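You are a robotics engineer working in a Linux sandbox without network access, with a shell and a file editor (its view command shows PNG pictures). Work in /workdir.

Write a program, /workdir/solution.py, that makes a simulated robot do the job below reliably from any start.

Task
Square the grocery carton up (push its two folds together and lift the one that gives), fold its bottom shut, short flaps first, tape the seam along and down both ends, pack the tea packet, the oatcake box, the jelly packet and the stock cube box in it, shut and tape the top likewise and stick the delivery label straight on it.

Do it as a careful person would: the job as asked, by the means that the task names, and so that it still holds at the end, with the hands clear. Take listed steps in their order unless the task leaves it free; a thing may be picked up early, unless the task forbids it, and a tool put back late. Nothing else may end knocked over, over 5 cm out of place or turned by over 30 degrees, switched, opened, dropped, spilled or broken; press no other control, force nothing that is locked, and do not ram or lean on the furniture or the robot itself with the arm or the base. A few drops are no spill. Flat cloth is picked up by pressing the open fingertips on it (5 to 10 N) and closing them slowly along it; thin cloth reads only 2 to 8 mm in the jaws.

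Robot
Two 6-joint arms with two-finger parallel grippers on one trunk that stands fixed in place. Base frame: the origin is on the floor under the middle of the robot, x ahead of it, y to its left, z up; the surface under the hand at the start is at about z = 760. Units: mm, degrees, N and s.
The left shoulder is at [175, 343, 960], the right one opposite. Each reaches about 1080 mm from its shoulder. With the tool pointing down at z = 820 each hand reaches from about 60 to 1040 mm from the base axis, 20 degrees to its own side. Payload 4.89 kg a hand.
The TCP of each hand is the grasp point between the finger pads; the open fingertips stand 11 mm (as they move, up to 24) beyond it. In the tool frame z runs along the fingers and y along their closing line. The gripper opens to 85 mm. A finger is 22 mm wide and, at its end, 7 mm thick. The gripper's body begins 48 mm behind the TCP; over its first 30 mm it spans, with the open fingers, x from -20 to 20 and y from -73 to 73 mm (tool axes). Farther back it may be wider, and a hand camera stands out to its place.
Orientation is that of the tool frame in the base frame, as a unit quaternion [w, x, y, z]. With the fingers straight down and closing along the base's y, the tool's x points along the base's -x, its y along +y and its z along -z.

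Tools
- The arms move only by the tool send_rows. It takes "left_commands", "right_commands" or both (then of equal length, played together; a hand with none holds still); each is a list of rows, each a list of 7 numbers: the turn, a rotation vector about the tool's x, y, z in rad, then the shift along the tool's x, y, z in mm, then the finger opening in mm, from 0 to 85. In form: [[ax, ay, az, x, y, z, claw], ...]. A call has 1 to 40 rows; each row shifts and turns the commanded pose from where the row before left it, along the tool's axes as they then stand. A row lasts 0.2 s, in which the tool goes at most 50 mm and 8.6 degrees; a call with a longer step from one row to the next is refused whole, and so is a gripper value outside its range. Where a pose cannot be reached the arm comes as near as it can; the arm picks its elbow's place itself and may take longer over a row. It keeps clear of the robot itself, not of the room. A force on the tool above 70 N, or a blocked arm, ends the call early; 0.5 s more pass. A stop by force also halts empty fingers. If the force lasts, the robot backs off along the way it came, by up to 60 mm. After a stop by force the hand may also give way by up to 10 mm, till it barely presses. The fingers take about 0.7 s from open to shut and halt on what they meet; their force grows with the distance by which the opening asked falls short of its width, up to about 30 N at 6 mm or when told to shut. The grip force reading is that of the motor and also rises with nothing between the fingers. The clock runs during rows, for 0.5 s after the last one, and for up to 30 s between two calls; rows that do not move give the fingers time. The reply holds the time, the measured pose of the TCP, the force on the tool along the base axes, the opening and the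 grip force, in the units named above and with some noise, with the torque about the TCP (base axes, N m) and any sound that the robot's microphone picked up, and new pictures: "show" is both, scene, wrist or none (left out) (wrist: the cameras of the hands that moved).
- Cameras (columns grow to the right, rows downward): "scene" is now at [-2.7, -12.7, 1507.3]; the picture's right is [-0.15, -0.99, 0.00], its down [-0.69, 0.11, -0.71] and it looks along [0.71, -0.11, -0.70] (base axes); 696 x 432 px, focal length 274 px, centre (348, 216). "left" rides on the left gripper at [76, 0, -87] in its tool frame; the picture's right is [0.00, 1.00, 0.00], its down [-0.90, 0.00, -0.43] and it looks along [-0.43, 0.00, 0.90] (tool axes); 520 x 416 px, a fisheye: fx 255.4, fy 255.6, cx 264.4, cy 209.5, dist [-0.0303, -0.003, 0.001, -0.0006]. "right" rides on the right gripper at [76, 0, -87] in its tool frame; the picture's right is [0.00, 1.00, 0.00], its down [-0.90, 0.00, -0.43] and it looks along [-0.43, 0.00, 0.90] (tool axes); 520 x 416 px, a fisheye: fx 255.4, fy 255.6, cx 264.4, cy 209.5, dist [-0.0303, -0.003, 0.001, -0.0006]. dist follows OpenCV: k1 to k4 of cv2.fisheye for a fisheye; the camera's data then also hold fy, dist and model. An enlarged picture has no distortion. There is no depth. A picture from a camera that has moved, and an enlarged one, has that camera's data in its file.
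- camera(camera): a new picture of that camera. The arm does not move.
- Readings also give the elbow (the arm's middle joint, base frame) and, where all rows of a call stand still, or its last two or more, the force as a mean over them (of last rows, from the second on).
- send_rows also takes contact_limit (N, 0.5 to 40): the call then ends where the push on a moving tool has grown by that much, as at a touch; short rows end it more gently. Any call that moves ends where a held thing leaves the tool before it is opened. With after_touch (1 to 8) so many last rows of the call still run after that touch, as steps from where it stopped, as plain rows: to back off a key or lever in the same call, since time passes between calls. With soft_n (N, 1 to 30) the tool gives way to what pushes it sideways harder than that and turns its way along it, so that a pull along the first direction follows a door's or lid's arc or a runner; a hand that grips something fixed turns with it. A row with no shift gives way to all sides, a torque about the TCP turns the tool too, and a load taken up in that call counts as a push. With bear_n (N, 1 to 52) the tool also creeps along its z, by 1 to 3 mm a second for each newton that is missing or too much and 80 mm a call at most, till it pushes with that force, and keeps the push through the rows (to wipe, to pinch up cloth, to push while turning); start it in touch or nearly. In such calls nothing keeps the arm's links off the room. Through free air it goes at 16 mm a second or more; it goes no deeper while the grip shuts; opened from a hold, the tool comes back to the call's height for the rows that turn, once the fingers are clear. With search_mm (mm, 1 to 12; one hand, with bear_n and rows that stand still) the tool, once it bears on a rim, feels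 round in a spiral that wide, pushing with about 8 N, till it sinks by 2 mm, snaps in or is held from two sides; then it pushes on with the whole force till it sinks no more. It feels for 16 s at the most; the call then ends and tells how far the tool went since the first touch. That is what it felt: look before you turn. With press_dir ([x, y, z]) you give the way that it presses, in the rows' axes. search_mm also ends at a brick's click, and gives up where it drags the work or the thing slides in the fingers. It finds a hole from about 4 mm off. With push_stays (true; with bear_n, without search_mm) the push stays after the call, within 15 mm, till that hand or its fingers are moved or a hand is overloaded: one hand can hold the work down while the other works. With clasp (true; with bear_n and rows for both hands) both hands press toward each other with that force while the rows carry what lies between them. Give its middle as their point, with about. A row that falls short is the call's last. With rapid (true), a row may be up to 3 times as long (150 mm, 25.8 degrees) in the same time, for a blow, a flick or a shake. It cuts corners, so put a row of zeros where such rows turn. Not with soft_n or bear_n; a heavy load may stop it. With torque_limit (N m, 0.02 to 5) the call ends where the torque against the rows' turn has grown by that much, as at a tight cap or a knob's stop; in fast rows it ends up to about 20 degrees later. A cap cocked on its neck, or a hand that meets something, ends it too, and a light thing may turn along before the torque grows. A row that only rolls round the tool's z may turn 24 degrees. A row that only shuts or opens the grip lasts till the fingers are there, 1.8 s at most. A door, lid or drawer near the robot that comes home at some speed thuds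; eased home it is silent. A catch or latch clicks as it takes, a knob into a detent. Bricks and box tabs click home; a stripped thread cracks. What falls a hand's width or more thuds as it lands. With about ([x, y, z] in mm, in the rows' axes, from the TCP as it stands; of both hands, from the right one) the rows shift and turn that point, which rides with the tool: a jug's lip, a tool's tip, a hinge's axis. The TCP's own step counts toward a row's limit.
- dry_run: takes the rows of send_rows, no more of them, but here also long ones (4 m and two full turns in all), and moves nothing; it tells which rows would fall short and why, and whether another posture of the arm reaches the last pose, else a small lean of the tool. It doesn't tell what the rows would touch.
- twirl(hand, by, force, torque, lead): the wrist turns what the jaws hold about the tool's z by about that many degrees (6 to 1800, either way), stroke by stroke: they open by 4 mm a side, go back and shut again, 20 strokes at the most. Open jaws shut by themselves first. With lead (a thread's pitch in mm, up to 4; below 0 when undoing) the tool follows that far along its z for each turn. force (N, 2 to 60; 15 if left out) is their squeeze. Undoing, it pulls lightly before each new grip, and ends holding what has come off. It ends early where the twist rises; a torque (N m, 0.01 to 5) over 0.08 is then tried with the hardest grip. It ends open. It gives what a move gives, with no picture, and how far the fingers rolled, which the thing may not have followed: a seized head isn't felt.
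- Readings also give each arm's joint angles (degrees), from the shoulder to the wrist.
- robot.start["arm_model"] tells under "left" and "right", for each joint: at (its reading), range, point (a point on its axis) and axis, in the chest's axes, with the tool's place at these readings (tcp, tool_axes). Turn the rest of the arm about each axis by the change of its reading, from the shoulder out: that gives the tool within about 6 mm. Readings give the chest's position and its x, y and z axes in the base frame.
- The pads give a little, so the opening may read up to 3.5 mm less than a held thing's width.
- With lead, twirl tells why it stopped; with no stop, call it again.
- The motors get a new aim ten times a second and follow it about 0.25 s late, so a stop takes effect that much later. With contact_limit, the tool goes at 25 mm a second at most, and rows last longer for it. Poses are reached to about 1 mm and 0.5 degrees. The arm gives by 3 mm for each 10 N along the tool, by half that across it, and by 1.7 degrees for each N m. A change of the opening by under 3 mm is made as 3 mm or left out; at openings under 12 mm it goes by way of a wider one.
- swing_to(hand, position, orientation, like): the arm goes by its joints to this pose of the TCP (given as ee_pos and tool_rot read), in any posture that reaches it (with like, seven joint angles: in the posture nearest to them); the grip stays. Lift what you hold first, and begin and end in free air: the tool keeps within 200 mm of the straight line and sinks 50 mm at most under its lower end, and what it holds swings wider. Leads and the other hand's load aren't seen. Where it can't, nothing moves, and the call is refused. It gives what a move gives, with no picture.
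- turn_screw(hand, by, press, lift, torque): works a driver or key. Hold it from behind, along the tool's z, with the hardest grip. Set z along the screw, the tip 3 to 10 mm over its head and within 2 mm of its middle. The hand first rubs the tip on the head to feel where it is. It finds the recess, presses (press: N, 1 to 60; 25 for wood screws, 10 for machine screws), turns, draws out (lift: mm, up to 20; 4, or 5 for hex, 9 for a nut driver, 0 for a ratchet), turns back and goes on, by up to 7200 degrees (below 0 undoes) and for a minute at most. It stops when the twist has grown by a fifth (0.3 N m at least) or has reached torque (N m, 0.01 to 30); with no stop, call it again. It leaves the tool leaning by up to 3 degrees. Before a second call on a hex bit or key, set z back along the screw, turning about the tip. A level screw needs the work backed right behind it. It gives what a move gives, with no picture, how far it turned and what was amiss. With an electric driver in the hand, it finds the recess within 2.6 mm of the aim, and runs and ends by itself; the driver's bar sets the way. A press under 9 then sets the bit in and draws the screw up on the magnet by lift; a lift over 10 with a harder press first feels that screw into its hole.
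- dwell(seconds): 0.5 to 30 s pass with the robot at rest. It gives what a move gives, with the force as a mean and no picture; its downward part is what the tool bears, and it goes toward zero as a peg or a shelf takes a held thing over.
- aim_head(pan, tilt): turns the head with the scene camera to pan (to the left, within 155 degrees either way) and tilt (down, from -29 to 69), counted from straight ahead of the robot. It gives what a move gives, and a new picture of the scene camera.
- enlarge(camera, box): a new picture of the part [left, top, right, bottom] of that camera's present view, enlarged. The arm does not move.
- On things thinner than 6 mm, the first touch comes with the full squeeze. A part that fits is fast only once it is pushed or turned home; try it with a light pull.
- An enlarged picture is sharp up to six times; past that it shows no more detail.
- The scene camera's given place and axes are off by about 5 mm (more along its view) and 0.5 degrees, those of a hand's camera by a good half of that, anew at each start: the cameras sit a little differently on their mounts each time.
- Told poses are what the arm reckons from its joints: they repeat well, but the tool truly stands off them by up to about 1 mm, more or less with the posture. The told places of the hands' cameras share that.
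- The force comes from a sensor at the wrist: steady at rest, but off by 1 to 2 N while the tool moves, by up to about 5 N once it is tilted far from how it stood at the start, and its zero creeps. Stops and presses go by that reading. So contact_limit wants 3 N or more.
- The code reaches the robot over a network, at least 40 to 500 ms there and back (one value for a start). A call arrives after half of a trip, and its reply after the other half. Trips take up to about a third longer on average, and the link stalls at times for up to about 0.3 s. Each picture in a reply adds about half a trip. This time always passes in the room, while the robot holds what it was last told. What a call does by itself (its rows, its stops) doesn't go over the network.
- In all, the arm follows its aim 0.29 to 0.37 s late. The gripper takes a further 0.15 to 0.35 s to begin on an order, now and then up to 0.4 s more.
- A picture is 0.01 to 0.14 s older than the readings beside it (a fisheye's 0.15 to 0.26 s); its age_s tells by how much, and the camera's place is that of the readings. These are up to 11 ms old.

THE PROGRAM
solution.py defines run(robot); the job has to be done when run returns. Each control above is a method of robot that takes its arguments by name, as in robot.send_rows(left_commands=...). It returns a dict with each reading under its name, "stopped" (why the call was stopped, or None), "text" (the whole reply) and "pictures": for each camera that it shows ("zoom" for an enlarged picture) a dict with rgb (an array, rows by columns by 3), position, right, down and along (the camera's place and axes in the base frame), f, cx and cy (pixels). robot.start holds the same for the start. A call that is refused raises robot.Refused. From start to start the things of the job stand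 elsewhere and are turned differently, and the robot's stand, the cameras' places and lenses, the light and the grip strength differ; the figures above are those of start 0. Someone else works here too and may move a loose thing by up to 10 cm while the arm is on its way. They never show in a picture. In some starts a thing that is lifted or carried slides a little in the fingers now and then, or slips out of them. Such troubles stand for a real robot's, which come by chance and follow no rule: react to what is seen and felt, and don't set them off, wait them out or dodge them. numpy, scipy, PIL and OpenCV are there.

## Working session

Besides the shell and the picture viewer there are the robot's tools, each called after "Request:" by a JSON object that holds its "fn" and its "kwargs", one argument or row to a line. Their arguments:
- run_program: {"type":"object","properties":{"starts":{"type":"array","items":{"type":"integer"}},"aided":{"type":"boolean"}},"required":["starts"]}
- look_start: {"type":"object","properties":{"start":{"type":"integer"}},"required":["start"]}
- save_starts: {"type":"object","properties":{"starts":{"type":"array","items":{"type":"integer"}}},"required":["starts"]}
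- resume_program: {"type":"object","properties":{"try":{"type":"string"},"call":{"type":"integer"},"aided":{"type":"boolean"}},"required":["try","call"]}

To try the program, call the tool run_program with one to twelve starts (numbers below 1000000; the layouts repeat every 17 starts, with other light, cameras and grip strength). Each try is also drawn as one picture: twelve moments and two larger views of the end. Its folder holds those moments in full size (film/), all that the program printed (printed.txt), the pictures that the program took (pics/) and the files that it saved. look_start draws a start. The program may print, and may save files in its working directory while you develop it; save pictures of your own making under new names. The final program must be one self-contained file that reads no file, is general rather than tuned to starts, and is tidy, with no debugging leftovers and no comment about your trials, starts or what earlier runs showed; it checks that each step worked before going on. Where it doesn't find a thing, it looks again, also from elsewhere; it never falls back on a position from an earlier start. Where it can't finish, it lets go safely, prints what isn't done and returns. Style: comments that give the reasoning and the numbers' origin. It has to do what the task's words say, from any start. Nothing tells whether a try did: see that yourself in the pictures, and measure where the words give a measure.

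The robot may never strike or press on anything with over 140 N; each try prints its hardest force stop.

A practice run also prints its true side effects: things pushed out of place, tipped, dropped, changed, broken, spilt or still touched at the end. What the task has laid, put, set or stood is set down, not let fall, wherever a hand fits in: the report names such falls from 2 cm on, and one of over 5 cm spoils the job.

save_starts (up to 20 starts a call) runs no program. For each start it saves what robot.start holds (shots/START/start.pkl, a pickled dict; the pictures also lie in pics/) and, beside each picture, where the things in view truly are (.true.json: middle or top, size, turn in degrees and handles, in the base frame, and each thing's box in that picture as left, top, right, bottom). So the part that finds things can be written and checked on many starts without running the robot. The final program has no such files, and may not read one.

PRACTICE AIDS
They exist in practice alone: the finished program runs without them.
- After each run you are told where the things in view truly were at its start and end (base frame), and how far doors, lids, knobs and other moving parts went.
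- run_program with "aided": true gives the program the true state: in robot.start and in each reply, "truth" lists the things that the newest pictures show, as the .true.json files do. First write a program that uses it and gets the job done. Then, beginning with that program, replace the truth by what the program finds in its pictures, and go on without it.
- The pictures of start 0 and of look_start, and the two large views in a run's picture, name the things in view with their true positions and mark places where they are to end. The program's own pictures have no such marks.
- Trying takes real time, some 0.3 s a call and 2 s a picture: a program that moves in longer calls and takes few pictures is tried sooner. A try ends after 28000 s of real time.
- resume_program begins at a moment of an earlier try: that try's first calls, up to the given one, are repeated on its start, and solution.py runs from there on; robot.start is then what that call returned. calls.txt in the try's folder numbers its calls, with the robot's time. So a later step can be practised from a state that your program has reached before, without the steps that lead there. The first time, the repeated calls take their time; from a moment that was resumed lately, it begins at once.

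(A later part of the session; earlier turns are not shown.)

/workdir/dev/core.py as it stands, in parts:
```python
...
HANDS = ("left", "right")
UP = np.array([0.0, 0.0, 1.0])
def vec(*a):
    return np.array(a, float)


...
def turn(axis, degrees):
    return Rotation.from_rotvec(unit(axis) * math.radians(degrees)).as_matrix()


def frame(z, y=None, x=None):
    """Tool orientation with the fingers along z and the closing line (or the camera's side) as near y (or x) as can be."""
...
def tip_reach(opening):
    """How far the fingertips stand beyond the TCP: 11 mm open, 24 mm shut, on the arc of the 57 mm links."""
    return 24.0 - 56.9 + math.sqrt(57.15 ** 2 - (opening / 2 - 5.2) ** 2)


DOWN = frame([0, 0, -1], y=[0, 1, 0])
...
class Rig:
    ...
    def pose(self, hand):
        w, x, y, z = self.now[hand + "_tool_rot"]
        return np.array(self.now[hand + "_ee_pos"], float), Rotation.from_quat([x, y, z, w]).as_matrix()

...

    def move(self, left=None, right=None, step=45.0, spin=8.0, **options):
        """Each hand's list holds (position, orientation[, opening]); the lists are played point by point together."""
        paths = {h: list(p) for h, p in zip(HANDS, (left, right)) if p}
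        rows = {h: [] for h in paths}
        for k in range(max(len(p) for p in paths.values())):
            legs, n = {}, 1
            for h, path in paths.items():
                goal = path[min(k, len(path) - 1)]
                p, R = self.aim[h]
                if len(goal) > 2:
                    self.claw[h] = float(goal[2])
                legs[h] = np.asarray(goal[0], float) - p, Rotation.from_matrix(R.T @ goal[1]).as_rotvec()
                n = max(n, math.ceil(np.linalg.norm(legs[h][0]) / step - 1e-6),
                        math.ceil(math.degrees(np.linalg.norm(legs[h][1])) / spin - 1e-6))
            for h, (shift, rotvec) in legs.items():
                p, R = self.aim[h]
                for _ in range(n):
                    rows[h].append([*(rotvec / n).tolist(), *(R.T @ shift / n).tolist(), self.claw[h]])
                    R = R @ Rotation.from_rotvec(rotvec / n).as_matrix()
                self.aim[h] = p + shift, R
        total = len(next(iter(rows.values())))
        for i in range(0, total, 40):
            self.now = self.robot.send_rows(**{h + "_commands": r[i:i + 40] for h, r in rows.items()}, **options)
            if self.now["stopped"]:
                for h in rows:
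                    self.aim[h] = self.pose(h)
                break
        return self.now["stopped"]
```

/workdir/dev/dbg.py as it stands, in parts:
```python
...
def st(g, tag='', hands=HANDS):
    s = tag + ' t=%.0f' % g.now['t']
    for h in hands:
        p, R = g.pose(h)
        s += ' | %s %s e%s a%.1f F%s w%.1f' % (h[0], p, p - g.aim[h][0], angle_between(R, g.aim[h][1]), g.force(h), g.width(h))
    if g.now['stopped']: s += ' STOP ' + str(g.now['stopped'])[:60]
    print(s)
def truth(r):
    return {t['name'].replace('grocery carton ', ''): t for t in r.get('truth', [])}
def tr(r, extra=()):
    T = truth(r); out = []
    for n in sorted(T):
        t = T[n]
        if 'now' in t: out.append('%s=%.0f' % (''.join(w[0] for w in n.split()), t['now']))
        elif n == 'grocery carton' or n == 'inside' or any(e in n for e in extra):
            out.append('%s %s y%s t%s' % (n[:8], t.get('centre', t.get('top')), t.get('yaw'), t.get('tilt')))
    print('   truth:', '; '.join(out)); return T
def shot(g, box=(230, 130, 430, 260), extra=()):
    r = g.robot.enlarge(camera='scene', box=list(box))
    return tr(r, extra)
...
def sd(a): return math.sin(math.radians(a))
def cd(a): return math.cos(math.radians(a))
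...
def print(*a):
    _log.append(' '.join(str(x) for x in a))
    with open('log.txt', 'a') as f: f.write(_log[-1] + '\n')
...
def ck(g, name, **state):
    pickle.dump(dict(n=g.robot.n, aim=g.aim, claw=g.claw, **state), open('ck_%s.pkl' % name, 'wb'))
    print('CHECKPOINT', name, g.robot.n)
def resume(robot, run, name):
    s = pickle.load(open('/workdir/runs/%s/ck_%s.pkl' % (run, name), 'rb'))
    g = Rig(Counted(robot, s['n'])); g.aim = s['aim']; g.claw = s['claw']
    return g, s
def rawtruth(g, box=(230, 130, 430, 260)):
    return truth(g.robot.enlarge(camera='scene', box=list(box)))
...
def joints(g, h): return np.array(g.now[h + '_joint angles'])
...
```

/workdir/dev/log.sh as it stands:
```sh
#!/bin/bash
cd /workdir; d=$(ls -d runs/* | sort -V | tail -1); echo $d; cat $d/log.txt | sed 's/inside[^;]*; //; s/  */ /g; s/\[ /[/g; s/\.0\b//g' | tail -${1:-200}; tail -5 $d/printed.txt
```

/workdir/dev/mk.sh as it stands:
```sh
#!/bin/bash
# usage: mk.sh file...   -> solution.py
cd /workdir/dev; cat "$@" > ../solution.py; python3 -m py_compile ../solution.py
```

```bash
/workdir/dev/log.sh | cut -c1-400
```

```text
runs/017_start0
 t=123 | l [594.8 -87.2 784.9] e[0.7 1.6 4.7] a0.5 F[0.1 -2. 3.8] w50.4 | r [718.7 -304.1 904.4] e[0.5 0.4 -0.7] a0.2 F[-0.3 0.1 0.5] w49.6
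 truth: bbf=0; btf=0; bw=98; fbf=-0; grocery [735, -76, 762] y-94 t0; lbf=0; lw=82; rbf=0; rtf=0; rw=82
 t=124 | l [515. -81.9 823.4] e[0.7 1.3 3.2] a0.5 F[0.6 -2.2 1.3] w50.4 | r [715.4 -344.4 984. ] e[-0. 0. -1.1] a0.2 F[0.5 -0.4 -0.2] w49.6
 truth: bbf=0; btf=0; bw=98; fbf=-0; grocery [735, -76, 762] y-94 t0; lbf=0; lw=82; rbf=0; rtf=0; rw=82
-0.9999999999999999
before t=129 | l [539.9 45.1 876.5] e[-0.2 1.7 3.9] a0.7 F[-0.7 -3.7 2.8] w50.4 | r [523.5 -203.3 887.1] e[0.4 -3.8 15. ] a7 F[-1.2 -1.5 -0.2] w49.6
in t=131 | l [619.5 40.1 877. ] e[-0.4 2.3 4.4] a0.7 F[-1.3 -4. 2.5] w50.4 | r [602.5 -208.7 876.9] e[-0.4 -3.6 4.8] a7 F[-1.4 -2.3 0.3] w49.6
 truth: bbf=0; btf=0; bw=98; fbf=-0; grocery [735, -76, 762] y-94 t0; lbf=0; ltf=0; lw=82; rbf=0; rtf=0; rw=82
shut t=134 | l [619.4 38.5 877.4] e[-0.5 0.7 4.8] a0.8 F[-0.6 -8.9 2.6] w3.6 | r [603. -207. 877.4] e[0.1 -1.9 5.3] a7 F[-1. 3.1 0.2] w3.6
 truth: bbf=0; btf=0; bw=98; fbf=0; grocery [734, -77, 762] y-94 t0; lbf=-1; ltf=0; lw=82; rbf=-1; rtf=0; rw=82
CHECKPOINT a 72
[[-0. 1. 0.]
 [-1. -0. 0.]
 [-0. 0. -1.]]
lifted t=136 | l [619.3 38.6 906.4] e[-0.6 0.8 3.8] a0.7 F[-1.1 -7.7 1.8] w3.6 | r [605.7 -206.6 907. ] e[2.8 -1.5 4.9] a7.2 F[-1. 2.3 -0.7] w3.6
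square t=137 | l [619.5 42.6 936.7] e[-0.6 1.1 4.1] a0.4 F[-1.1 -6.2 1.4] w3.6 | r [610.3 -203.2 937.3] e[7.2 -1.8 4.7] a7.1 F[-1.2 0.9 -0.6] w3.6
 truth: bbf=0; btf=0; bw=90; fbf=0; grocery [736, -88, 820] y-92 t0; lbf=-2; ltf=0; lw=90; rbf=0; rtf=0; rw=90
turned t=141 | l [742.4 43.8 1068.7] e[-2.6 2. 6.7] a0.8 F[-0.8 -3.7 -1.2] w3.6 | r [766. -200.2 1050.7] e[21. 1.6 -11.3] a7 F[0.4 3.4 1. ] w3.6
 truth: bbf=0; btf=0; bw=95; fbf=0; grocery [638, -76, 937] y-85 t90; lbf=-5; ltf=0; lw=85; rbf=3; rtf=0; rw=85
 t=142 | l [743.1 44.4 1033.4] e[-1.9 2.6 6.4] a0.7 F[0.5 -3.5 0.6] w3.6 | r [761.9 -200.6 1017.3] e[16.9 1.2 -9.7] a7.1 F[0. 5. 6.6] w3.6
down t=143 | l [742.6 44.4 1031.7] e[0. 0. 0.] a0 F[0.2 -2.9 -1.2] w3.6 | r [762.3 -200.3 1018. ] e[0. 0. 0.] a0 F[-0.2 3.1 0.4] w3.6 STOP stopped in row 3 (right hand): the force on the tool changed
 truth: bbf=0; btf=2; bw=94; fbf=0; grocery [636, -77, 903] y-86 t90; lbf=-4; ltf=0; lw=86; rbf=2; rtf=0; rw=86
[727.5 -78. 902.8]
CHECKPOINT b 80
open t=145 | l [753. 44.1 1025.7] e[0.5 0.3 0.9] a0.3 F[-0.2 0.2 -0.3] w50.4 | r [753. -201.3 1024. ] e[0.5 -1.6 -0.8] a0.8 F[0.1 -0.7 0.6] w50.7
 truth: bbf=0; btf=2; bw=93; fbf=0; grocery [642, -74, 896] y-88 t90; lbf=-0; ltf=0; lw=87; rbf=1; rtf=0; rw=87
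up t=146 | l [752.8 44. 1106.4] e[0.3 0.2 1.6] a0.3 F[-0.1 0.5 0. ] w50.4 | r [752.4 -200. 1104.2] e[-0.1 -0.3 -0.6] a0.8 F[0. -0.1 0.8] w50.4
 truth: bbf=0; btf=2; bw=93; fbf=0; grocery [642, -74, 896] y-88 t90; lbf=-0; ltf=0; lw=87; rbf=1; rtf=0; rw=87
{'grocery carton': {'name': 'grocery carton', 'centre': [642, -74, 896], 'size': [240, 101, 4], 'yaw': -88, 'tilt': 90, 'foot_top_z': [846, 947]}, 'tea packet': {'name': 'tea packet', 'centre': [640, 247, 784], 'size': [110, 52, 40], 'yaw': -88, 'tilt': 0, 'foot_top_z': [764, 804]}, 'inside': {'name': 'grocery carton inside', 'top': [729, -70, 941], 'size': [228, 158], 'yaw': -88}, 'oatcake box': 
CHECKPOINT c 85
```

```bash
cd /workdir
cd dev; python3 - <<'E'
s=open('core.py').read()
s=s.replace("""                for h in rows:
                    self.aim[h] = self.pose(h)
                break""","""                self.settle()
                break""")
s=s.replace("""    def move(self""","""    def settle(self, hands=HANDS):
        for h in hands:
            self.aim[h] = self.pose(h)

    def move(self""")
open('core.py','w').write(s)
s=open('dbg.py').read()
s=s.replace("""    print(s)
""","""    print(s)
    tx = g.now['text']
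    if 'short' in tx or 'reach' in tx: print('   TEXT', [l for l in tx.splitlines() if 'short' in l or 'reach' in l])
""")
s+='''
def standing(g):
    T = rawtruth(g); t = T['grocery carton'] if 'grocery carton' in T else None
    i = T['inside']; U = turn(UP, i['yaw']) @ vec(1, 0, 0)
    if U[1] > 0: U = -U
    V = np.cross(UP, U); c = np.array(i['top'], float)
    print('standing', c, i['yaw'], ' '.join('%s=%.1f' % (''.join(w[0] for w in n.split()), t['now']) for n, t in sorted(T.items()) if 'now' in t))
    return c, U, V
def both(g, ps, **kw):
    l, r = zip(*ps); return g.move(left=l, right=r, **kw)
'''
open('dbg.py','w').write(s)
E
cat > e8.py <<'E'

def run(robot):
    g, s = resume(robot, '017_start0', 'c'); g.settle()
    c, U, V = standing(g); c = vec(729, -74, 0); top = 946.5
    def S(th, gap=0, d=60, op=30, lean=15):
        out = []
        for k in (-1, 1):
            o = k * U                       # outward
            R = frame(-UP * cd(lean) - o * sd(lean), x=o)
            e = UP * cd(th) - o * sd(th); n = o * cd(th) + UP * sd(th)
            p = c + o * 121.75 + UP * (top - 3.5) + e * d + n * (1.75 + gap)
            corner = -11 if th < 90 - lean else 11
            if th > 90 - lean: p = p - e * 22 * 0 
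            tip = p - R[:, 0] * corner
            if corner > 0: tip = tip + e * -22
            out.append((tip - R[:, 2] * tip_reach(op), R, op))
        return out
    l, r = S(0, 20)
    both(g, [[(l[0] + UP * 70, l[1], 30), (r[0] + UP * 70, r[1], 30)], S(0, 20, 70)]); st(g); standing(g)
    prev = 0
    for mx in (45, 90, 110, 125, 135):
        both(g, [S(t, d=70) for t in np.linspace(prev, mx, 10)], step=12); st(g, 'max%d' % mx); standing(g)
        if mx == 90: shot(g, (270, 130, 390, 230))
        prev = max(-5, mx - 75)
        both(g, [S(t, d=70) for t in np.linspace(mx, prev, 10)], step=12); st(g, 'back%d' % prev); standing(g)
    ck(g, 'a')
E
./mk.sh core.py dbg.py e8.py
```

```text
(no output)
```

Request:
{"fn": "resume_program", "kwargs": {
  "try": "runs/017_start0",
  "call": 85,
  "aided": true
}}

```text
start 0: the program ran to its end; ended at 180 s after 24 calls; force stops 0; side effects: none; picture: runs/018_start0/film.png
truly, at the start (base frame, mm): tea packet middle [640.0, 247.0, 784.0], turned -88.0 degrees; grocery carton inside top [706.0, 19.0, 848.0], turned -96.0 degrees; oatcake box middle [719.0, 247.0, 784.0], turned -92.0 degrees; jelly packet middle [798.0, 246.0, 778.0], turned -89.0 degrees; stock cube box middle [877.0, 245.0, 777.0], turned -93.0 degrees; delivery label middle [674.0, -557.0, 835.0], turned -94.0 degrees; grocery carton right bottom flap middle [641.0, -180.0, 765.0], turned to -0.0 degrees (shut 90.0, open 0.0); grocery carton back bottom flap middle [640.0, -145.0, 772.0], turned to 0.0 degrees (shut 90.0, open 0.0); grocery carton back wall middle [734.0, -154.0, 772.0], turned to 178.0 degrees (shut 90.0, open 0.0); red tape gun middle [758.0, -397.0, 789.0], turned -1.0 degrees; grocery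 carton back top flap middle [827.0, -163.0, 772.0], turned to 0.0 degrees (shut 90.0, open 0.0); label feeder middle [700.0, -559.0, 797.0], turned -94.0 degrees; grocery carton front bottom flap middle [657.0, 24.0, 762.0], turned to 0.0 degrees (shut 90.0, open 0.0); grocery carton left bottom flap middle [664.0, 59.0, 769.0], turned to 0.0 degrees (shut 90.0, open 0.0); grocery carton left wall middle [754.0, 50.0, 769.0], turned to 2.0 degrees (shut 90.0, open 0.0)
truly, at the end (base frame, mm): grocery carton middle [640.0, -78.0, 896.0], turned -87.0 degrees; tea packet middle [640.0, 247.0, 784.0], turned -88.0 degrees; oatcake box middle [719.0, 247.0, 784.0], turned -93.0 degrees; jelly packet middle [798.0, 246.0, 778.0], turned -89.0 degrees; stock cube box middle [877.0, 245.0, 777.0], turned -93.0 degrees; delivery label middle [674.0, -557.0, 835.0], turned -94.0 degrees; grocery carton left bottom flap middle [721.0, 7.0, 958.0], turned to 70.1 degrees (shut 90.0, open 0.0); grocery carton right bottom flap middle [732.0, -155.0, 958.0], turned to 70.5 degrees (shut 90.0, open 0.0); grocery carton left wall middle [720.0, 48.0, 896.0], turned to 89.0 degrees (shut 90.0, open 0.0); grocery carton right wall middle [734.0, -196.0, 896.0], turned to 89.0 degrees (shut 90.0, open 0.0); grocery carton back bottom flap middle [813.0, -70.0, 990.0], turned to 0.0 degrees (shut 90.0, open 0.0); grocery carton front bottom flap middle [640.0, -78.0, 990.0], turned to 0.0 degrees (shut 90.0, open 0.0); grocery carton back wall middle [813.0, -70.0, 896.0], turned to 91.0 degrees (shut 90.0, open 0.0); grocery carton left top flap middle [720.0, 48.0, 807.0], turned to 0.0 degrees (shut 90.0, open 0.0); grocery carton right top flap middle [734.0, -196.0, 807.0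], turned to -0.0 degrees (shut 90.0, open 0.0); grocery carton back top flap middle [813.0, -70.0, 803.0], turned to 0.9 degrees (shut 90.0, open 0.0)
truly, parts that move: grocery carton right bottom flap turns from 90 (shut) to 0 (open) degrees: -0 at the start, -1.1 to 132.9 on the way, 70.5 at the end; grocery carton back bottom flap turns from 90 (shut) to 0 (open) degrees: 0 at the start, 0 to 0 on the way, 0 at the end; grocery carton back wall turns from 90 (shut) to 0 (open) degrees: 178 at the start, 53.3 to 178 on the way, 91 at the end; grocery carton back top flap turns from 90 (shut) to 0 (open) degrees: 0 at the start, 0 to 1.4 on the way, 0.9 at the end; grocery carton front bottom flap turns from 90 (shut) to 0 (open) degrees: 0 at the start, 0 to 0 on the way, 0 at the end; grocery carton left bottom flap turns from 90 (shut) to 0 (open) degrees: 0 at the start, -4.1 to 132.4 on the way, 70.1 at the end; grocery carton left wall turns from 90 (shut) to 0 (open) degrees: 2 at the start, 2 to 126.7 on the way, 89 at the end; grocery carton right wall turns from 90 (shut) to 0 (open) degrees: 126.7 at the start, 81.6 to 126.7 on the way, 89 at the end
```

```bash
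/workdir/dev/log.sh | cut -c1-400
```

```text
runs/018_start0
standing [727. -71. 941.] -87 bbf=0 btf=1.2 bw=93.2 fbf=0 lbf=-0.5 ltf=0 lw=86.8 rbf=0.8 rtf=-0 rw=86.8
 t=150 | l [720. 85.5 1033.2] e[-0.6 -0.5 0.4] a0.5 F[0.2 1. 1. ] w30.4 | r [737.1 -233.9 1032.9] e[-0.3 0.1 0.1] a0.1 F[0.2 -0.2 1.6] w29.6
standing [727. -71. 941.] -87 bbf=0 btf=1.2 bw=93.2 fbf=0 lbf=-0.5 ltf=0 lw=86.8 rbf=0.8 rtf=-0 rw=86.8
max45 t=153 | l [723.6 16.6 1014.4] e[-0.7 0.6 0.9] a0.3 F[0.3 3.7 2.6] w30.4 | r [734. -164.2 1014.2] e[0.3 -0.2 0.7] a0.2 F[-0.9 -2.8 4.2] w29.6
standing [727. -74. 941.] -87 bbf=0 btf=1 bw=90.2 fbf=0 lbf=44 ltf=0 lw=89.8 rbf=44.1 rtf=-0 rw=89.8
back-5 t=155 | l [721.1 72. 1032.5] e[-0.2 -0.1 0.2] a0.5 F[0.5 0.2 0.6] w30.4 | r [736.9 -219.9 1032.4] e[0.2 0.2 0.1] a0.1 F[0.2 0.3 1.4] w29.6
standing [727. -74. 941.] -87 bbf=0 btf=1.2 bw=90.3 fbf=0 lbf=19.6 ltf=0 lw=89.7 rbf=19.7 rtf=-0 rw=89.7
max90 t=159 | l [724.5 -5.5 972.3] e[-0.9 -0.6 2.1] a0.3 F[0.6 2.4 5.1] w30.4 | r [732.9 -143.1 972.8] e[0.3 -0. 2.6] a0.2 F[0. -1.2 5.8] w29.6
standing [727. -74. 941.] -87 bbf=0 btf=0.9 bw=90.3 fbf=0 lbf=87.3 ltf=0 lw=89.7 rbf=86.8 rtf=-0 rw=89.7
 truth: bbf=0; btf=1; bw=90; fbf=0; grocery [640, -78, 896] y-87 t90; lbf=87; ltf=0; lw=90; rbf=87; rtf=-0; rw=90
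back15 t=162 | l [722.3 47.6 1031.1] e[-0.3 -0.2 0.3] a0.5 F[0.5 0.6 1.1] w30.4 | r [735.9 -195.7 1030.9] e[0.5 0.1 0.1] a0.1 F[-0.6 0.3 1. ] w29.6
standing [727. -74. 941.] -87 bbf=0 btf=1 bw=90.3 fbf=0 lbf=43.9 ltf=0 lw=89.7 rbf=43.7 rtf=-0 rw=89.7
max110 t=166 | l [724.6 -4.1 955.6] e[-0.7 -1.5 1.9] a0.4 F[0.1 0.3 5.5] w30.4 | r [732.9 -145.1 954.7] e[0.2 0.3 1. ] a0.1 F[-0.1 0.1 5.8] w29.6
standing [727. -73. 941.] -87 bbf=0 btf=0.8 bw=90.6 fbf=0 lbf=106.9 ltf=0 lw=89.4 rbf=108.1 rtf=-0 rw=89.4
back35 t=169 | l [723.2 25.1 1021.1] e[-0.6 -0.5 -0. ] a0.5 F[0.2 0.5 0.7] w30.4 | r [735.2 -173.1 1020.4] e[1. 0.5 -0.7] a0.1 F[0.1 0.3 1.1] w29.6
standing [727. -73. 941.] -87 bbf=0 btf=0.8 bw=90.7 fbf=0 lbf=54.9 ltf=0 lw=89.3 rbf=55.6 rtf=-0 rw=89.3
max125 t=172 | l [723.8 1.3 943. ] e[-1.2 -1.5 0.6] a0.6 F[1.2 -2.1 4.2] w30.4 | r [733.2 -150. 943.2] e[0.2 0.8 0.8] a0.1 F[-0.4 0.9 5.4] w29.6
standing [726. -73. 941.] -87 bbf=0 btf=0.8 bw=90.9 fbf=0 lbf=123.1 ltf=0 lw=89.1 rbf=122.9 rtf=-0 rw=89.1
back50 t=175 | l [723.5 10.8 1008.5] e[-1. -1. -0.6] a0.4 F[-0.1 -0.1 0.5] w30.4 | r [733.6 -159.6 1008.1] e[0.1 0.2 -1. ] a0.1 F[-0.1 0. 1. ] w29.6
standing [726. -73. 941.] -87 bbf=0 btf=0.9 bw=90.8 fbf=0 lbf=63.9 ltf=0 lw=89.2 rbf=64.1 rtf=-0 rw=89.2
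max135 t=178 | l [723.9 5.9 936.7] e[-0.8 -2. 1. ] a0.6 F[-0.4 -2.2 3.5] w30.4 | r [733.7 -154.9 936.4] e[0.4 1. 0.7] a0.1 F[0.8 1.4 5.7] w29.6
standing [726. -73. 941.] -87 bbf=0 btf=0.9 bw=91 fbf=0 lbf=132.4 ltf=0 lw=89 rbf=132.9 rtf=-0 rw=89
back60 t=180 | l [724.2 4.1 998.6] e[-0.7 -0.5 -0.7] a0.5 F[0.6 0.5 0.5] w30.4 | r [733.4 -151.9 998.4] e[0.3 0.7 -0.9] a0.1 F[-0.1 -0.4 1.3] w29.6
standing [726. -73. 941.] -87 bbf=0 btf=0.9 bw=91 fbf=0 lbf=70.1 ltf=0 lw=89 rbf=70.5 rtf=-0 rw=89
CHECKPOINT a 109
```

```bash
cd /workdir
cd dev; cat > e9.py <<'E'

def run(robot):
    g, s = resume(robot, '018_start0', 'a'); g.settle()
    U = turn(UP, -87) @ vec(1, 0, 0); V = np.cross(UP, U); c = vec(726.5, -74, 0); top = 946.5
    P = lambda u, v, z: c + U * u + V * v + UP * z
    both(g, [[(g.aim[h][0] + UP * 100, g.aim[h][1], 0) for h in HANDS]])
    def Lf(th, gap=0, d=70, lean=30):
        out = []
        for k in (-1, 1):
            R = frame(-UP * cd(lean) - k * U * sd(lean), x=-V); o = k * V
            e = UP * cd(th) - o * sd(th); n = o * cd(th) + UP * sd(th)
            p = c + o * 86.75 + UP * top + e * d + n * (1.75 + gap)
            tip = p + o * 11 + R[:, 1] * 7 * np.sign(R[2, 1])
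            out.append((tip - R[:, 2] * tip_reach(0), R, 0))
        return out
    l, r = Lf(0, 15)
    both(g, [[(l[0] + UP * 70, l[1], 0), (r[0] + UP * 70, r[1], 0)], Lf(0, 15)]); st(g); shot(g, (270, 130, 390, 230))
    prev = 0
    for mx in (45, 75, 90, 96, 104):
        both(g, [Lf(t) for t in np.linspace(prev, mx, 6)], step=12); st(g, 'max%d' % mx); tr(g.now) if mx < 0 else shot(g, (270, 130, 390, 230)); prev = mx
    both(g, [Lf(t) for t in np.linspace(prev, 30, 10)], step=12); st(g, 'back'); shot(g, (270, 130, 390, 230))
    both(g, [[(g.aim[h][0] + UP * 60 + k * U * 60, g.aim[h][1], 0) for k, h in zip((-1, 1), HANDS)]])
    ck(g, 'a')
    TG = np.diag([1., -1, -1]); grip = vec(-178, 38, 5)
    def hand(o, RG, op=0): return (o + RG @ grip, RG @ TG, op)
    p, R = hand(vec(899.5, -450, 789), turn(UP, -1))[:2]
    def H(z, u=-85, op=66, lean=25):
        R = frame(-UP * cd(lean) + U * sd(lean), x=-U)
        return (P(u, 0, z) - R[:, 0] * 11 - R[:, 2] * tip_reach(op), R, op)
    g.move(right=[(vec(680, -400, 1100), turn(UP, -85) @ DOWN, 50), (p + UP * 150, R, 50), (p + UP * 40, R, 50)], left=[H(1060)]); st(g)
    g.move(right=[(p, R, 50)], step=10, contact_limit=8)
    g.move(right=[(p, R, 0)]); g.move(right=[(p, R, 0)] * 3); st(g, 'grip')
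    g.move(right=[(p + UP * 30, R)], step=10)
    g.move(left=[H(1010), H(960)], step=10); st(g, 'hold'); shot(g, (270, 130, 390, 230))
    for z in (950, 945, 940, 936):
        g.move(left=[H(z)] * 3, step=4); st(g, 'hold%d' % z, ['left']); shot(g, (270, 130, 390, 230))
    def G(u, z, h):
        a = -UP * cd(h) + U * sd(h); cc = -V
        return hand(P(u, 0, z), np.column_stack([a, np.cross(cc, a), cc]))
    g.move(right=[(vec(640, -430, 1100), R), (vec(640, -430, 1120), turn(UP, 90) @ R), G(200, 950, -45), G(150, 890, -45), G(150, 890, -45)]); st(g, 'ready'); print(joints(g, 'right'))
    shot(g, (250, 100, 450, 250), ['gun'])
    ck(g, 'b')
E
./mk.sh core.py dbg.py e9.py
```

```text
(no output)
```

Request:
{"fn": "resume_program", "kwargs": {
  "try": "runs/018_start0",
  "call": 109,
  "aided": true
}}

```text
start 0: the program ran to its end; ended at 226 s after 33 calls; force stops 6, the hardest at 111 N; side effects: gb front bottom is still touched; gb gun is still touched; picture: runs/019_start0/film.png
truly, at the start (base frame, mm): tea packet middle [640.0, 247.0, 784.0], turned -88.0 degrees; grocery carton inside top [706.0, 19.0, 848.0], turned -96.0 degrees; oatcake box middle [719.0, 247.0, 784.0], turned -92.0 degrees; jelly packet middle [798.0, 246.0, 778.0], turned -89.0 degrees; stock cube box middle [877.0, 245.0, 777.0], turned -93.0 degrees; delivery label middle [674.0, -557.0, 835.0], turned -94.0 degrees; grocery carton right bottom flap middle [641.0, -180.0, 765.0], turned to -0.0 degrees (shut 90.0, open 0.0); grocery carton back bottom flap middle [640.0, -145.0, 772.0], turned to 0.0 degrees (shut 90.0, open 0.0); grocery carton back wall middle [734.0, -154.0, 772.0], turned to 178.0 degrees (shut 90.0, open 0.0);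 red tape gun middle [758.0, -397.0, 789.0], turned -1.0 degrees; grocery carton back top flap middle [827.0, -163.0, 772.0], turned to 0.0 degrees (shut 90.0, open 0.0); label feeder middle [700.0, -559.0, 797.0], turned -94.0 degrees; grocery carton front bottom flap middle [657.0, 24.0, 762.0], turned to 0.0 degrees (shut 90.0, open 0.0); grocery carton left bottom flap middle [664.0, 59.0, 769.0], turned to 0.0 degrees (shut 90.0, open 0.0); grocery carton left wall middle [754.0, 50.0, 769.0], turned to 2.0 degrees (shut 90.0, open 0.0)
truly, at the end (base frame, mm): grocery carton middle [717.0, -88.0, 893.0], turned -117.0 degrees; tea packet middle [640.0, 247.0, 784.0], turned -88.0 degrees; grocery carton inside top [794.0, -126.0, 940.0], turned -117.0 degrees; oatcake box middle [719.0, 247.0, 784.0], turned -93.0 degrees; jelly packet middle [798.0, 246.0, 778.0], turned -89.0 degrees; stock cube box middle [877.0, 245.0, 777.0], turned -93.0 degrees; delivery label middle [674.0, -557.0, 835.0], turned -94.0 degrees; red tape gun middle [732.0, -367.0, 950.0], turned 104.0 degrees; grocery carton front bottom flap middle [696.0, -76.0, 980.0], turned to -30.4 degrees (shut 90.0, open 0.0); grocery carton left bottom flap middle [835.0, -49.0, 957.0], turned to 69.4 degrees (shut 90.0, open 0.0); grocery carton right wall middle [743.0, -230.0, 896.0], turned to 93.6 degrees (shut 90.0, open 0.0); grocery carton right bottom flap middle [757.0, -192.0, 957.0], turned to 69.7 degrees (shut 90.0, open 0.0); grocery carton front top flap middle [706.0, -82.0, 802.0], turned to -20.4 degrees (shut 90.0, open 0.0); grocery carton back bottom flap middle [878.0, -155.0, 991.0], turned to -4.4 degrees (shut 90.0, open 0.0); grocery carton right top flap middle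 [744.0, -232.0, 806.0], turned to 0.0 degrees (shut 90.0, open 0.0); grocery carton back wall middle [877.0, -155.0, 897.0], turned to 86.4 degrees (shut 90.0, open 0.0)
truly, parts that move: grocery carton right bottom flap turns from 90 (shut) to 0 (open) degrees: -0 at the start, -0 to 132.9 on the way, 69.7 at the end; grocery carton back bottom flap turns from 90 (shut) to 0 (open) degrees: 0 at the start, -4.4 to 7.3 on the way, -4.4 at the end; grocery carton back wall turns from 90 (shut) to 0 (open) degrees: 178 at the start, 86.4 to 178 on the way, 86.4 at the end; grocery carton back top flap turns from 90 (shut) to 0 (open) degrees: 0 at the start, 0 to 1 on the way, 0.6 at the end; grocery carton front bottom flap turns from 90 (shut) to 0 (open) degrees: 0 at the start, -30.4 to 7.3 on the way, -30.4 at the end; grocery carton left bottom flap turns from 90 (shut) to 0 (open) degrees: 0 at the start, -0.5 to 132.4 on the way, 69.4 at the end; grocery carton left wall turns from 90 (shut) to 0 (open) degrees: 2 at the start, 2 to 93.7 on the way, 93.6 at the end; grocery carton right wall turns from 90 (shut) to 0 (open) degrees: 86.8 at the start, 86.8 to 93.7 on the way, 93.6 at the end
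```

```bash
/workdir/dev/log.sh | cut -c1-300
```

```text
runs/019_start0
 t=185 | l [611.6 -75.3 1040.9] e[-0.2 -1.2 0.1] a0.3 F[0.8 0.5 1.9] w0 | r [841.7 -73.5 1041.5] e[0.5 0.4 0.7] a0.2 F[0. 0.1 2.3] w0
 truth: bbf=0; btf=1; bw=91; fbf=0; ftf=1; grocery [640, -78, 896] y-87 t90; lbf=70; lw=89; rbf=70; rw=89
max45 t=187 | l [636.7 -78.6 1039.8] e[0. 0. 0.] a0 F[-5.3 1.1 3.3] w0 | r [815.6 -78.2 1039.6] e[0. 0. 0.] a0 F[6.2 0. 1.9] w0 STOP stopped in row 7 (left hand): the force on the tool passed i
 truth: bbf=7; btf=1; bw=90; fbf=7; ftf=0; grocery [640, -83, 897] y-87 t90; lbf=70; lw=90; rbf=70; rw=90
max75 t=188 | l [635.6 -80.3 1038.4] e[0. 0. 0.] a0 F[-6.5 1.1 2.6] w0 | r [813.7 -79.3 1038.1] e[0. 0. 0.] a0 F[6.8 0.8 1.3] w0 STOP stopped in row 4 (left hand): the force on the tool passed i
 truth: bbf=7; btf=1; bw=90; fbf=7; ftf=0; grocery [638, -85, 896] y-86 t90; lbf=70; lw=90; rbf=71; rw=90
max90 t=190 | l [635.1 -81.5 1037.6] e[0. 0. 0.] a0 F[-6.4 2.5 3.9] w0 | r [812.6 -80.7 1037.7] e[0. 0. 0.] a0 F[6.4 0.2 2.4] w0 STOP stopped in row 4 (left hand): the force on the tool passed i
 truth: bbf=7; btf=0; bw=90; fbf=7; ftf=1; grocery [638, -86, 896] y-86 t90; lbf=71; lw=90; rbf=71; rw=90
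max96 t=191 | l [636.2 -81.5 1036.1] e[0. 0. 0.] a0 F[-7.5 2.1 3.1] w0 | r [813.6 -82.2 1036.7] e[0. 0. 0.] a0 F[8.5 -0.6 2.5] w0 STOP stopped in row 4 (left hand): the force on the tool passed i
 truth: bbf=7; btf=0; bw=90; fbf=7; ftf=1; grocery [638, -86, 896] y-86 t90; lbf=71; lw=90; rbf=71; rw=90
max104 t=192 | l [635.8 -82.6 1034.8] e[0. 0. 0.] a0 F[-7.7 2.1 3.7] w0 | r [813.5 -83.1 1036.3] e[0. 0. 0.] a0 F[7. -0.2 2.2] w0 STOP stopped in row 4 (left hand): the force on the tool passed i
 truth: bbf=7; btf=0; bw=90; fbf=7; ftf=1; grocery [638, -87, 896] y-87 t90; lbf=71; lw=90; rbf=71; rw=90
back t=194 | l [636.4 -83. 1032.6] e[0. 0. 0.] a0 F[-7.5 2.1 2.8] w0 | r [814.4 -84.5 1034.5] e[0. 0. 0.] a0 F[8.2 -0.3 2.8] w0 STOP stopped in row 4 (left hand): the force on the tool passed i
 truth: bbf=7; btf=0; bw=90; fbf=7; ftf=1; grocery [639, -87, 896] y-87 t90; lbf=71; lw=90; rbf=71; rw=90
CHECKPOINT a 125
 t=202 | l [722.5 8.3 1080.7] e[0.3 0.2 0.6] a0.5 F[0.7 0.7 1.6] w66.3 | r [720.1 -408.1 832.5] e[-2.1 0.8 -1.5] a0.4 F[-0.1 0.4 0.6] w50
grip t=208 | l [722.7 8.2 1080.4] e[0.5 0.1 0.3] a0.5 F[0.8 0.8 1.4] w66.3 | r [718.9 -408.2 793.1] e[-3.3 0.7 -0.9] a0.3 F[-0.1 0.2 0.7] w22
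hold t=212 | l [723.4 8.5 991.8] e[1.2 0.4 11.7] a1.4 F[0.1 0.5 24.7] w66.3 | r [719.2 -408.1 823.4] e[-3. 0.8 -0.6] a0.4 F[0.1 -0.2 -3.5] w22
 truth: bbf=1; bw=92; fbf=1; grocery [659, -55, 896] y-127 t90; lbf=70; ltf=0; lw=88; rbf=70
hold950 t=213 | l [723.7 8.9 991.3] e[1.5 0.8 21.2] a2.4 F[-0.6 1.1 40.3] w66.3
 truth: bbf=1; bw=92; fbf=1; grocery [659, -55, 896] y-127 t90; lbf=70; ltf=0; lw=88; rbf=70
hold945 t=215 | l [724.1 9.2 990.9] e[1.9 1.1 25.8] a2.9 F[0.5 1.2 49.8] w66.3
 truth: bbf=1; fbf=0; ftf=-2; grocery [660, -56, 896] y-127 t90; lbf=70; ltf=0; lw=88; rbf=70
hold940 t=216 | l [724.6 9.8 990.5] e[2.4 1.7 30.4] a3.2 F[-0.3 0.8 57.4] w66.3
 truth: bbf=1; fbf=0; ftf=-2; grocery [660, -56, 896] y-127 t90; lbf=70; ltf=0; lw=88; rbf=70
hold936 t=218 | l [723.8 9.5 974.7] e[1.6 1.4 18.6] a3.1 F[-4.4 3.4 36. ] w68
 truth: fbf=-30; ftf=-20; grocery [714, -87, 893] y-118 t89; lbf=70; ltf=2; lw=87; rtf=0; rw=87
ready t=226 | l [724.5 10.2 974.2] e[2.3 2.1 18.1] a3.2 F[-2.7 4.9 33.6] w68 | r [733.7 -377.5 987.8] e[-3.7 -0.9 -1.2] a1 F[-2.9 -7.1 -3.9] w22.8
[-14.3 44.2 0. 118.7 252.4 72.3 44.1]
 truth: bbf=-4; fbf=-30; ftf=-20; grocery [717, -88, 893] y-117 t89; lbf=69; ltf=2; lw=94; red tape [732, -367, 950] y104 t85; rbf=70; rw=94
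CHECKPOINT b 142
```

```bash
cd /workdir
cd dev; cat > e10.py <<'E'

def run(robot):
    g, s = resume(robot, '018_start0', 'a'); g.settle()
    U = turn(UP, -87) @ vec(1, 0, 0); V = np.cross(UP, U); c = vec(726.5, -74, 0); top = 946.5
    def S(th, gap=0, d=70, op=30):
        out = []; lean = np.interp(th, [110, 160], [15, 0])
        for k in (-1, 1):
            o = k * U
            R = frame(-UP * cd(lean) - o * sd(lean), x=o)
            e = UP * cd(th) - o * sd(th); n = o * cd(th) + UP * sd(th)
            p = c + o * 121.75 + UP * (top - 3.5) + e * d + n * (1.75 + gap)
            tip = p + R[:, 0] * 11 if th < 90 - lean else p - R[:, 0] * 11 - e * 22
            out.append((tip - R[:, 2] * tip_reach(op), R, op))
        return out
    both(g, [S(t) for t in np.linspace(65, 130, 8)], step=12); st(g)
    for mx in (138, 146, 154, 162, 170):
        stop = both(g, [S(mx)] * 2, step=3, contact_limit=8); st(g, 'max%d' % mx); shot(g, (270, 130, 390, 230))
        if stop: break
    both(g, [S(t) for t in np.linspace(mx - 5, 65, 12)], step=12); st(g); shot(g, (270, 130, 390, 230))
    ck(g, 'a')
E
./mk.sh core.py dbg.py e10.py
```

```text
(no output)
```

Request:
{"fn": "resume_program", "kwargs": {
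  "try": "runs/018_start0",
  "call": 109,
  "aided": true
}}

```text
start 0: the program ran to its end; ended at 193 s after 13 calls; force stops 0; side effects: none; picture: runs/020_start0/film.png
truly, at the start (base frame, mm): tea packet middle [640.0, 247.0, 784.0], turned -88.0 degrees; grocery carton inside top [706.0, 19.0, 848.0], turned -96.0 degrees; oatcake box middle [719.0, 247.0, 784.0], turned -92.0 degrees; jelly packet middle [798.0, 246.0, 778.0], turned -89.0 degrees; stock cube box middle [877.0, 245.0, 777.0], turned -93.0 degrees; delivery label middle [674.0, -557.0, 835.0], turned -94.0 degrees; grocery carton right bottom flap middle [641.0, -180.0, 765.0], turned to -0.0 degrees (shut 90.0, open 0.0); grocery carton back bottom flap middle [640.0, -145.0, 772.0], turned to 0.0 degrees (shut 90.0, open 0.0); grocery carton back wall middle [734.0, -154.0, 772.0], turned to 178.0 degrees (shut 90.0, open 0.0); red tape gun middle [758.0, -397.0, 789.0], turned -1.0 degrees; grocery carton back top flap middle [827.0, -163.0, 772.0], turned to 0.0 degrees (shut 90.0, open 0.0); label feeder middle [700.0, -559.0, 797.0], turned -94.0 degrees; grocery carton front bottom flap middle [657.0, 24.0, 762.0], turned to 0.0 degrees (shut 90.0, open 0.0); grocery carton left bottom flap middle [664.0, 59.0, 769.0], turned to 0.0 degrees (shut 90.0, open 0.0); grocery carton left wall middle [754.0, 50.0, 769.0], turned to 2.0 degrees (shut 90.0, open 0.0)
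truly, at the end (base frame, mm): grocery carton middle [640.0, -78.0, 896.0], turned -86.0 degrees; tea packet middle [640.0, 247.0, 784.0], turned -88.0 degrees; grocery carton inside top [726.0, -73.0, 941.0], turned -86.0 degrees; oatcake box middle [719.0, 247.0, 784.0], turned -93.0 degrees; jelly packet middle [798.0, 246.0, 778.0], turned -89.0 degrees; stock cube box middle [877.0, 245.0, 777.0], turned -93.0 degrees; delivery label middle [674.0, -557.0, 835.0], turned -94.0 degrees; grocery carton left bottom flap middle [721.0, 5.0, 939.0], turned to 95.9 degrees (shut 90.0, open 0.0); grocery carton right bottom flap middle [732.0, -153.0, 939.0], turned to 96.0 degrees (shut 90.0, open 0.0); grocery carton left wall middle [719.0, 48.0, 896.0], turned to 89.1 degrees (shut 90.0, open 0.0); grocery carton right wall middle [735.0, -195.0, 896.0], turned to 89.1 degrees (shut 90.0, open 0.0); grocery carton back bottom flap middle [813.0, -69.0, 990.0], turned to 0.0 degrees (shut 90.0, open 0.0); grocery carton front bottom flap middle [640.0, -78.0, 990.0], turned to 0.0 degrees (shut 90.0, open 0.0); grocery carton back wall middle [813.0, -69.0, 896.0], turned to 90.9 degrees (shut 90.0, open 0.0); grocery carton left top flap middle [719.0, 48.0, 807.0], turned to 0.0 degrees (shut 90.0, open 0.0); grocery carton right top flap middle [734.0, -195.0, 807.0], turned to -0.0 degrees (shut 90.0, open 0.0)
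truly, parts that move: grocery carton right bottom flap turns from 90 (shut) to 0 (open) degrees: -0 at the start, -0 to 167.7 on the way, 96 at the end; grocery carton back bottom flap turns from 90 (shut) to 0 (open) degrees: 0 at the start, 0 to 0 on the way, 0 at the end; grocery carton back wall turns from 90 (shut) to 0 (open) degrees: 178 at the start, 90.8 to 178 on the way, 90.9 at the end; grocery carton back top flap turns from 90 (shut) to 0 (open) degrees: 0 at the start, 0 to 0 on the way, 0 at the end; grocery carton front bottom flap turns from 90 (shut) to 0 (open) degrees: 0 at the start, 0 to 0 on the way, 0 at the end; grocery carton left bottom flap turns from 90 (shut) to 0 (open) degrees: 0 at the start, 0 to 167.4 on the way, 95.9 at the end; grocery carton left wall turns from 90 (shut) to 0 (open) degrees: 2 at the start, 2 to 89.2 on the way, 89.1 at the end; grocery carton right wall turns from 90 (shut) to 0 (open) degrees: 89 at the start, 88.9 to 89.2 on the way, 89.1 at the end
```

```bash
/workdir/dev/log.sh | cut -c1-300
```

```text
runs/020_start0
 t=183 | l [722.6 2.2 939.7] e[0.1 -0.3 1.4] a0.3 F[-1. -1.2 4.3] w30.4 | r [730.9 -150.4 939.8] e[0.4 0.1 1.5] a0.3 F[0.2 3.1 3.6] w29.6
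max138 t=184 | l [722.9 5.1 934.5] e[0.6 -0.9 1.5] a0.2 F[-0.5 -1.9 3.2] w30.4 | r [731. -153.7 934.2] e[0.3 0.3 1.2] a0.2 F[0.2 3. 3. ] w29.6
 truth: bbf=0; bw=91; fbf=0; ftf=1; grocery [640, -77, 896] y-87 t90; lbf=136; ltf=0; lw=89; rbf=136; rtf=-0; rw=89
max146 t=186 | l [722.5 9.5 929.2] e[0.4 -0.6 0.9] a0.2 F[0.2 -2. 3.8] w30.4 | r [730.8 -158. 929.4] e[-0.1 0.1 1.1] a0.3 F[0.9 2.3 3.6] w29.6
 truth: bbf=0; bw=91; fbf=0; ftf=1; grocery [640, -78, 896] y-87 t90; lbf=145; ltf=0; lw=89; rbf=145; rtf=-0; rw=89
max154 t=187 | l [721.9 14.5 925.3] e[0.1 -0.3 0.9] a0.2 F[0.2 -3. 2.6] w30.4 | r [731.4 -162.2 925.3] e[0.2 0.6 0.9] a0 F[-0.5 2.2 2.2] w29.6
 truth: bbf=0; bw=91; fbf=0; ftf=1; grocery [640, -78, 896] y-87 t90; lbf=153; ltf=0; lw=89; rbf=153; rtf=-0; rw=89
max162 t=189 | l [721.8 19.2 922. ] e[0.2 -0.9 0.7] a0.2 F[-0.5 -2. 2.3] w30.4 | r [731.6 -167.1 922.4] e[0.2 1. 1.1] a0.5 F[0.1 3.4 2. ] w29.6
 truth: bbf=0; bw=91; fbf=0; ftf=1; grocery [640, -78, 896] y-86 t90; lbf=161; ltf=0; lw=89; rbf=160; rtf=-0; rw=89
max170 t=190 | l [721.9 25. 920.4] e[0.7 -1.6 1. ] a0.3 F[-0.2 -3.3 0.8] w30.4 | r [731.9 -173.2 920.4] e[0.1 1.4 1. ] a0.5 F[0.3 3.2 1.7] w29.6
 truth: bbf=0; bw=91; fbf=0; ftf=1; grocery [640, -78, 896] y-86 t90; lbf=167; ltf=0; lw=89; rbf=168; rtf=-0; rw=89
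 t=193 | l [722.3 1.2 994.2] e[-0.2 -0.4 0.3] a0.4 F[0.4 0.4 1. ] w30.4 | r [731.3 -149.7 994.1] e[0.8 -0.1 0.2] a0.1 F[-0.2 0.3 0.8] w29.6
 truth: bbf=0; bw=91; fbf=0; ftf=1; grocery [640, -78, 896] y-86 t90; lbf=96; ltf=0; lw=89; rbf=96; rtf=-0; rw=89
CHECKPOINT a 122
```

```bash
cd /workdir
cd dev; cat > e11.py <<'E'

def run(robot):
    g, s = resume(robot, '018_start0', 'a'); g.settle()
    U = turn(UP, -87) @ vec(1, 0, 0); V = np.cross(UP, U); c = vec(726.5, -74, 0); top = 946.5
    def S(th, gap=0, d=70, op=30):
        out = []; lean = np.interp(th, [110, 160], [15, 0])
        for k in (-1, 1):
            o = k * U
            R = frame(-UP * cd(lean) - o * sd(lean), x=o)
            e = UP * cd(th) - o * sd(th); n = o * cd(th) + UP * sd(th)
            p = c + o * 121.75 + UP * (top - 3.5) + e * d + n * (1.75 + gap)
            tip = p + R[:, 0] * 11 if th < 90 - lean else p - R[:, 0] * 11 - e * 22
            out.append((tip - R[:, 2] * tip_reach(op), R, op))
        return out
    def cyc(mx, hold=0):
        both(g, [S(t) for t in np.linspace(65, mx, 8)] + [S(mx)], step=14); st(g)
        for _ in range(hold): g.now = g.robot.dwell(seconds=20); st(g, 'dwell')
        both(g, [S(t) for t in np.linspace(mx - 5, 60, 8)] + [S(60)], step=14); shot(g, (270, 130, 390, 230))
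    cyc(132); cyc(132); cyc(132); cyc(132, 2)
    g.now = g.robot.dwell(seconds=20); shot(g, (270, 130, 390, 230))
E
./mk.sh core.py dbg.py e11.py
```

```text
(no output)
```

Request:
{"fn": "resume_program", "kwargs": {
  "try": "runs/018_start0",
  "call": 109,
  "aided": true
}}

```text
start 0: the program ran to its end; ended at 262 s after 16 calls; force stops 0; side effects: none; picture: runs/021_start0/film.png
truly, at the start (base frame, mm): tea packet middle [640.0, 247.0, 784.0], turned -88.0 degrees; grocery carton inside top [706.0, 19.0, 848.0], turned -96.0 degrees; oatcake box middle [719.0, 247.0, 784.0], turned -92.0 degrees; jelly packet middle [798.0, 246.0, 778.0], turned -89.0 degrees; stock cube box middle [877.0, 245.0, 777.0], turned -93.0 degrees; delivery label middle [674.0, -557.0, 835.0], turned -94.0 degrees; grocery carton right bottom flap middle [641.0, -180.0, 765.0], turned to -0.0 degrees (shut 90.0, open 0.0); grocery carton back bottom flap middle [640.0, -145.0, 772.0], turned to 0.0 degrees (shut 90.0, open 0.0); grocery carton back wall middle [734.0, -154.0, 772.0], turned to 178.0 degrees (shut 90.0, open 0.0); red tape gun middle [758.0, -397.0, 789.0], turned -1.0 degrees; grocery carton back top flap middle [827.0, -163.0, 772.0], turned to 0.0 degrees (shut 90.0, open 0.0); label feeder middle [700.0, -559.0, 797.0], turned -94.0 degrees; grocery carton front bottom flap middle [657.0, 24.0, 762.0], turned to 0.0 degrees (shut 90.0, open 0.0); grocery carton left bottom flap middle [664.0, 59.0, 769.0], turned to 0.0 degrees (shut 90.0, open 0.0); grocery carton left wall middle [754.0, 50.0, 769.0], turned to 2.0 degrees (shut 90.0, open 0.0)
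truly, at the end (base frame, mm): grocery carton middle [640.0, -78.0, 896.0], turned -86.0 degrees; tea packet middle [640.0, 247.0, 784.0], turned -88.0 degrees; grocery carton inside top [726.0, -72.0, 941.0], turned -86.0 degrees; oatcake box middle [719.0, 247.0, 784.0], turned -93.0 degrees; jelly packet middle [798.0, 246.0, 778.0], turned -89.0 degrees; stock cube box middle [877.0, 245.0, 777.0], turned -93.0 degrees; delivery label middle [674.0, -557.0, 835.0], turned -94.0 degrees; grocery carton left bottom flap middle [720.0, 6.0, 953.0], turned to 76.5 degrees (shut 90.0, open 0.0); grocery carton right bottom flap middle [733.0, -153.0, 953.0], turned to 76.7 degrees (shut 90.0, open 0.0); grocery carton right wall middle [735.0, -195.0, 896.0], turned to 88.7 degrees (shut 90.0, open 0.0); grocery carton left wall middle [718.0, 48.0, 896.0], turned to 88.7 degrees (shut 90.0, open 0.0); grocery carton front bottom flap middle [640.0, -78.0, 990.0], turned to 0.0 degrees (shut 90.0, open 0.0); grocery carton back bottom flap middle [813.0, -69.0, 990.0], turned to 0.0 degrees (shut 90.0, open 0.0); grocery carton back wall middle [813.0, -69.0, 896.0], turned to 91.3 degrees (shut 90.0, open 0.0); grocery carton left top flap middle [718.0, 48.0, 807.0], turned to 0.0 degrees (shut 90.0, open 0.0); grocery carton right top flap middle [735.0, -195.0, 807.0], turned to -0.0 degrees (shut 90.0, open 0.0)
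truly, parts that move: grocery carton right bottom flap turns from 90 (shut) to 0 (open) degrees: -0 at the start, -0 to 129.8 on the way, 76.7 at the end; grocery carton back bottom flap turns from 90 (shut) to 0 (open) degrees: 0 at the start, 0 to 0 on the way, 0 at the end; grocery carton back wall turns from 90 (shut) to 0 (open) degrees: 178 at the start, 91 to 178 on the way, 91.3 at the end; grocery carton back top flap turns from 90 (shut) to 0 (open) degrees: 0 at the start, 0 to 0 on the way, 0 at the end; grocery carton front bottom flap turns from 90 (shut) to 0 (open) degrees: 0 at the start, 0 to 0 on the way, 0 at the end; grocery carton left bottom flap turns from 90 (shut) to 0 (open) degrees: 0 at the start, 0 to 130 on the way, 76.5 at the end; grocery carton left wall turns from 90 (shut) to 0 (open) degrees: 2 at the start, 2 to 89 on the way, 88.7 at the end; grocery carton right wall turns from 90 (shut) to 0 (open) degrees: 89 at the start, 88.7 to 89 on the way, 88.7 at the end
```

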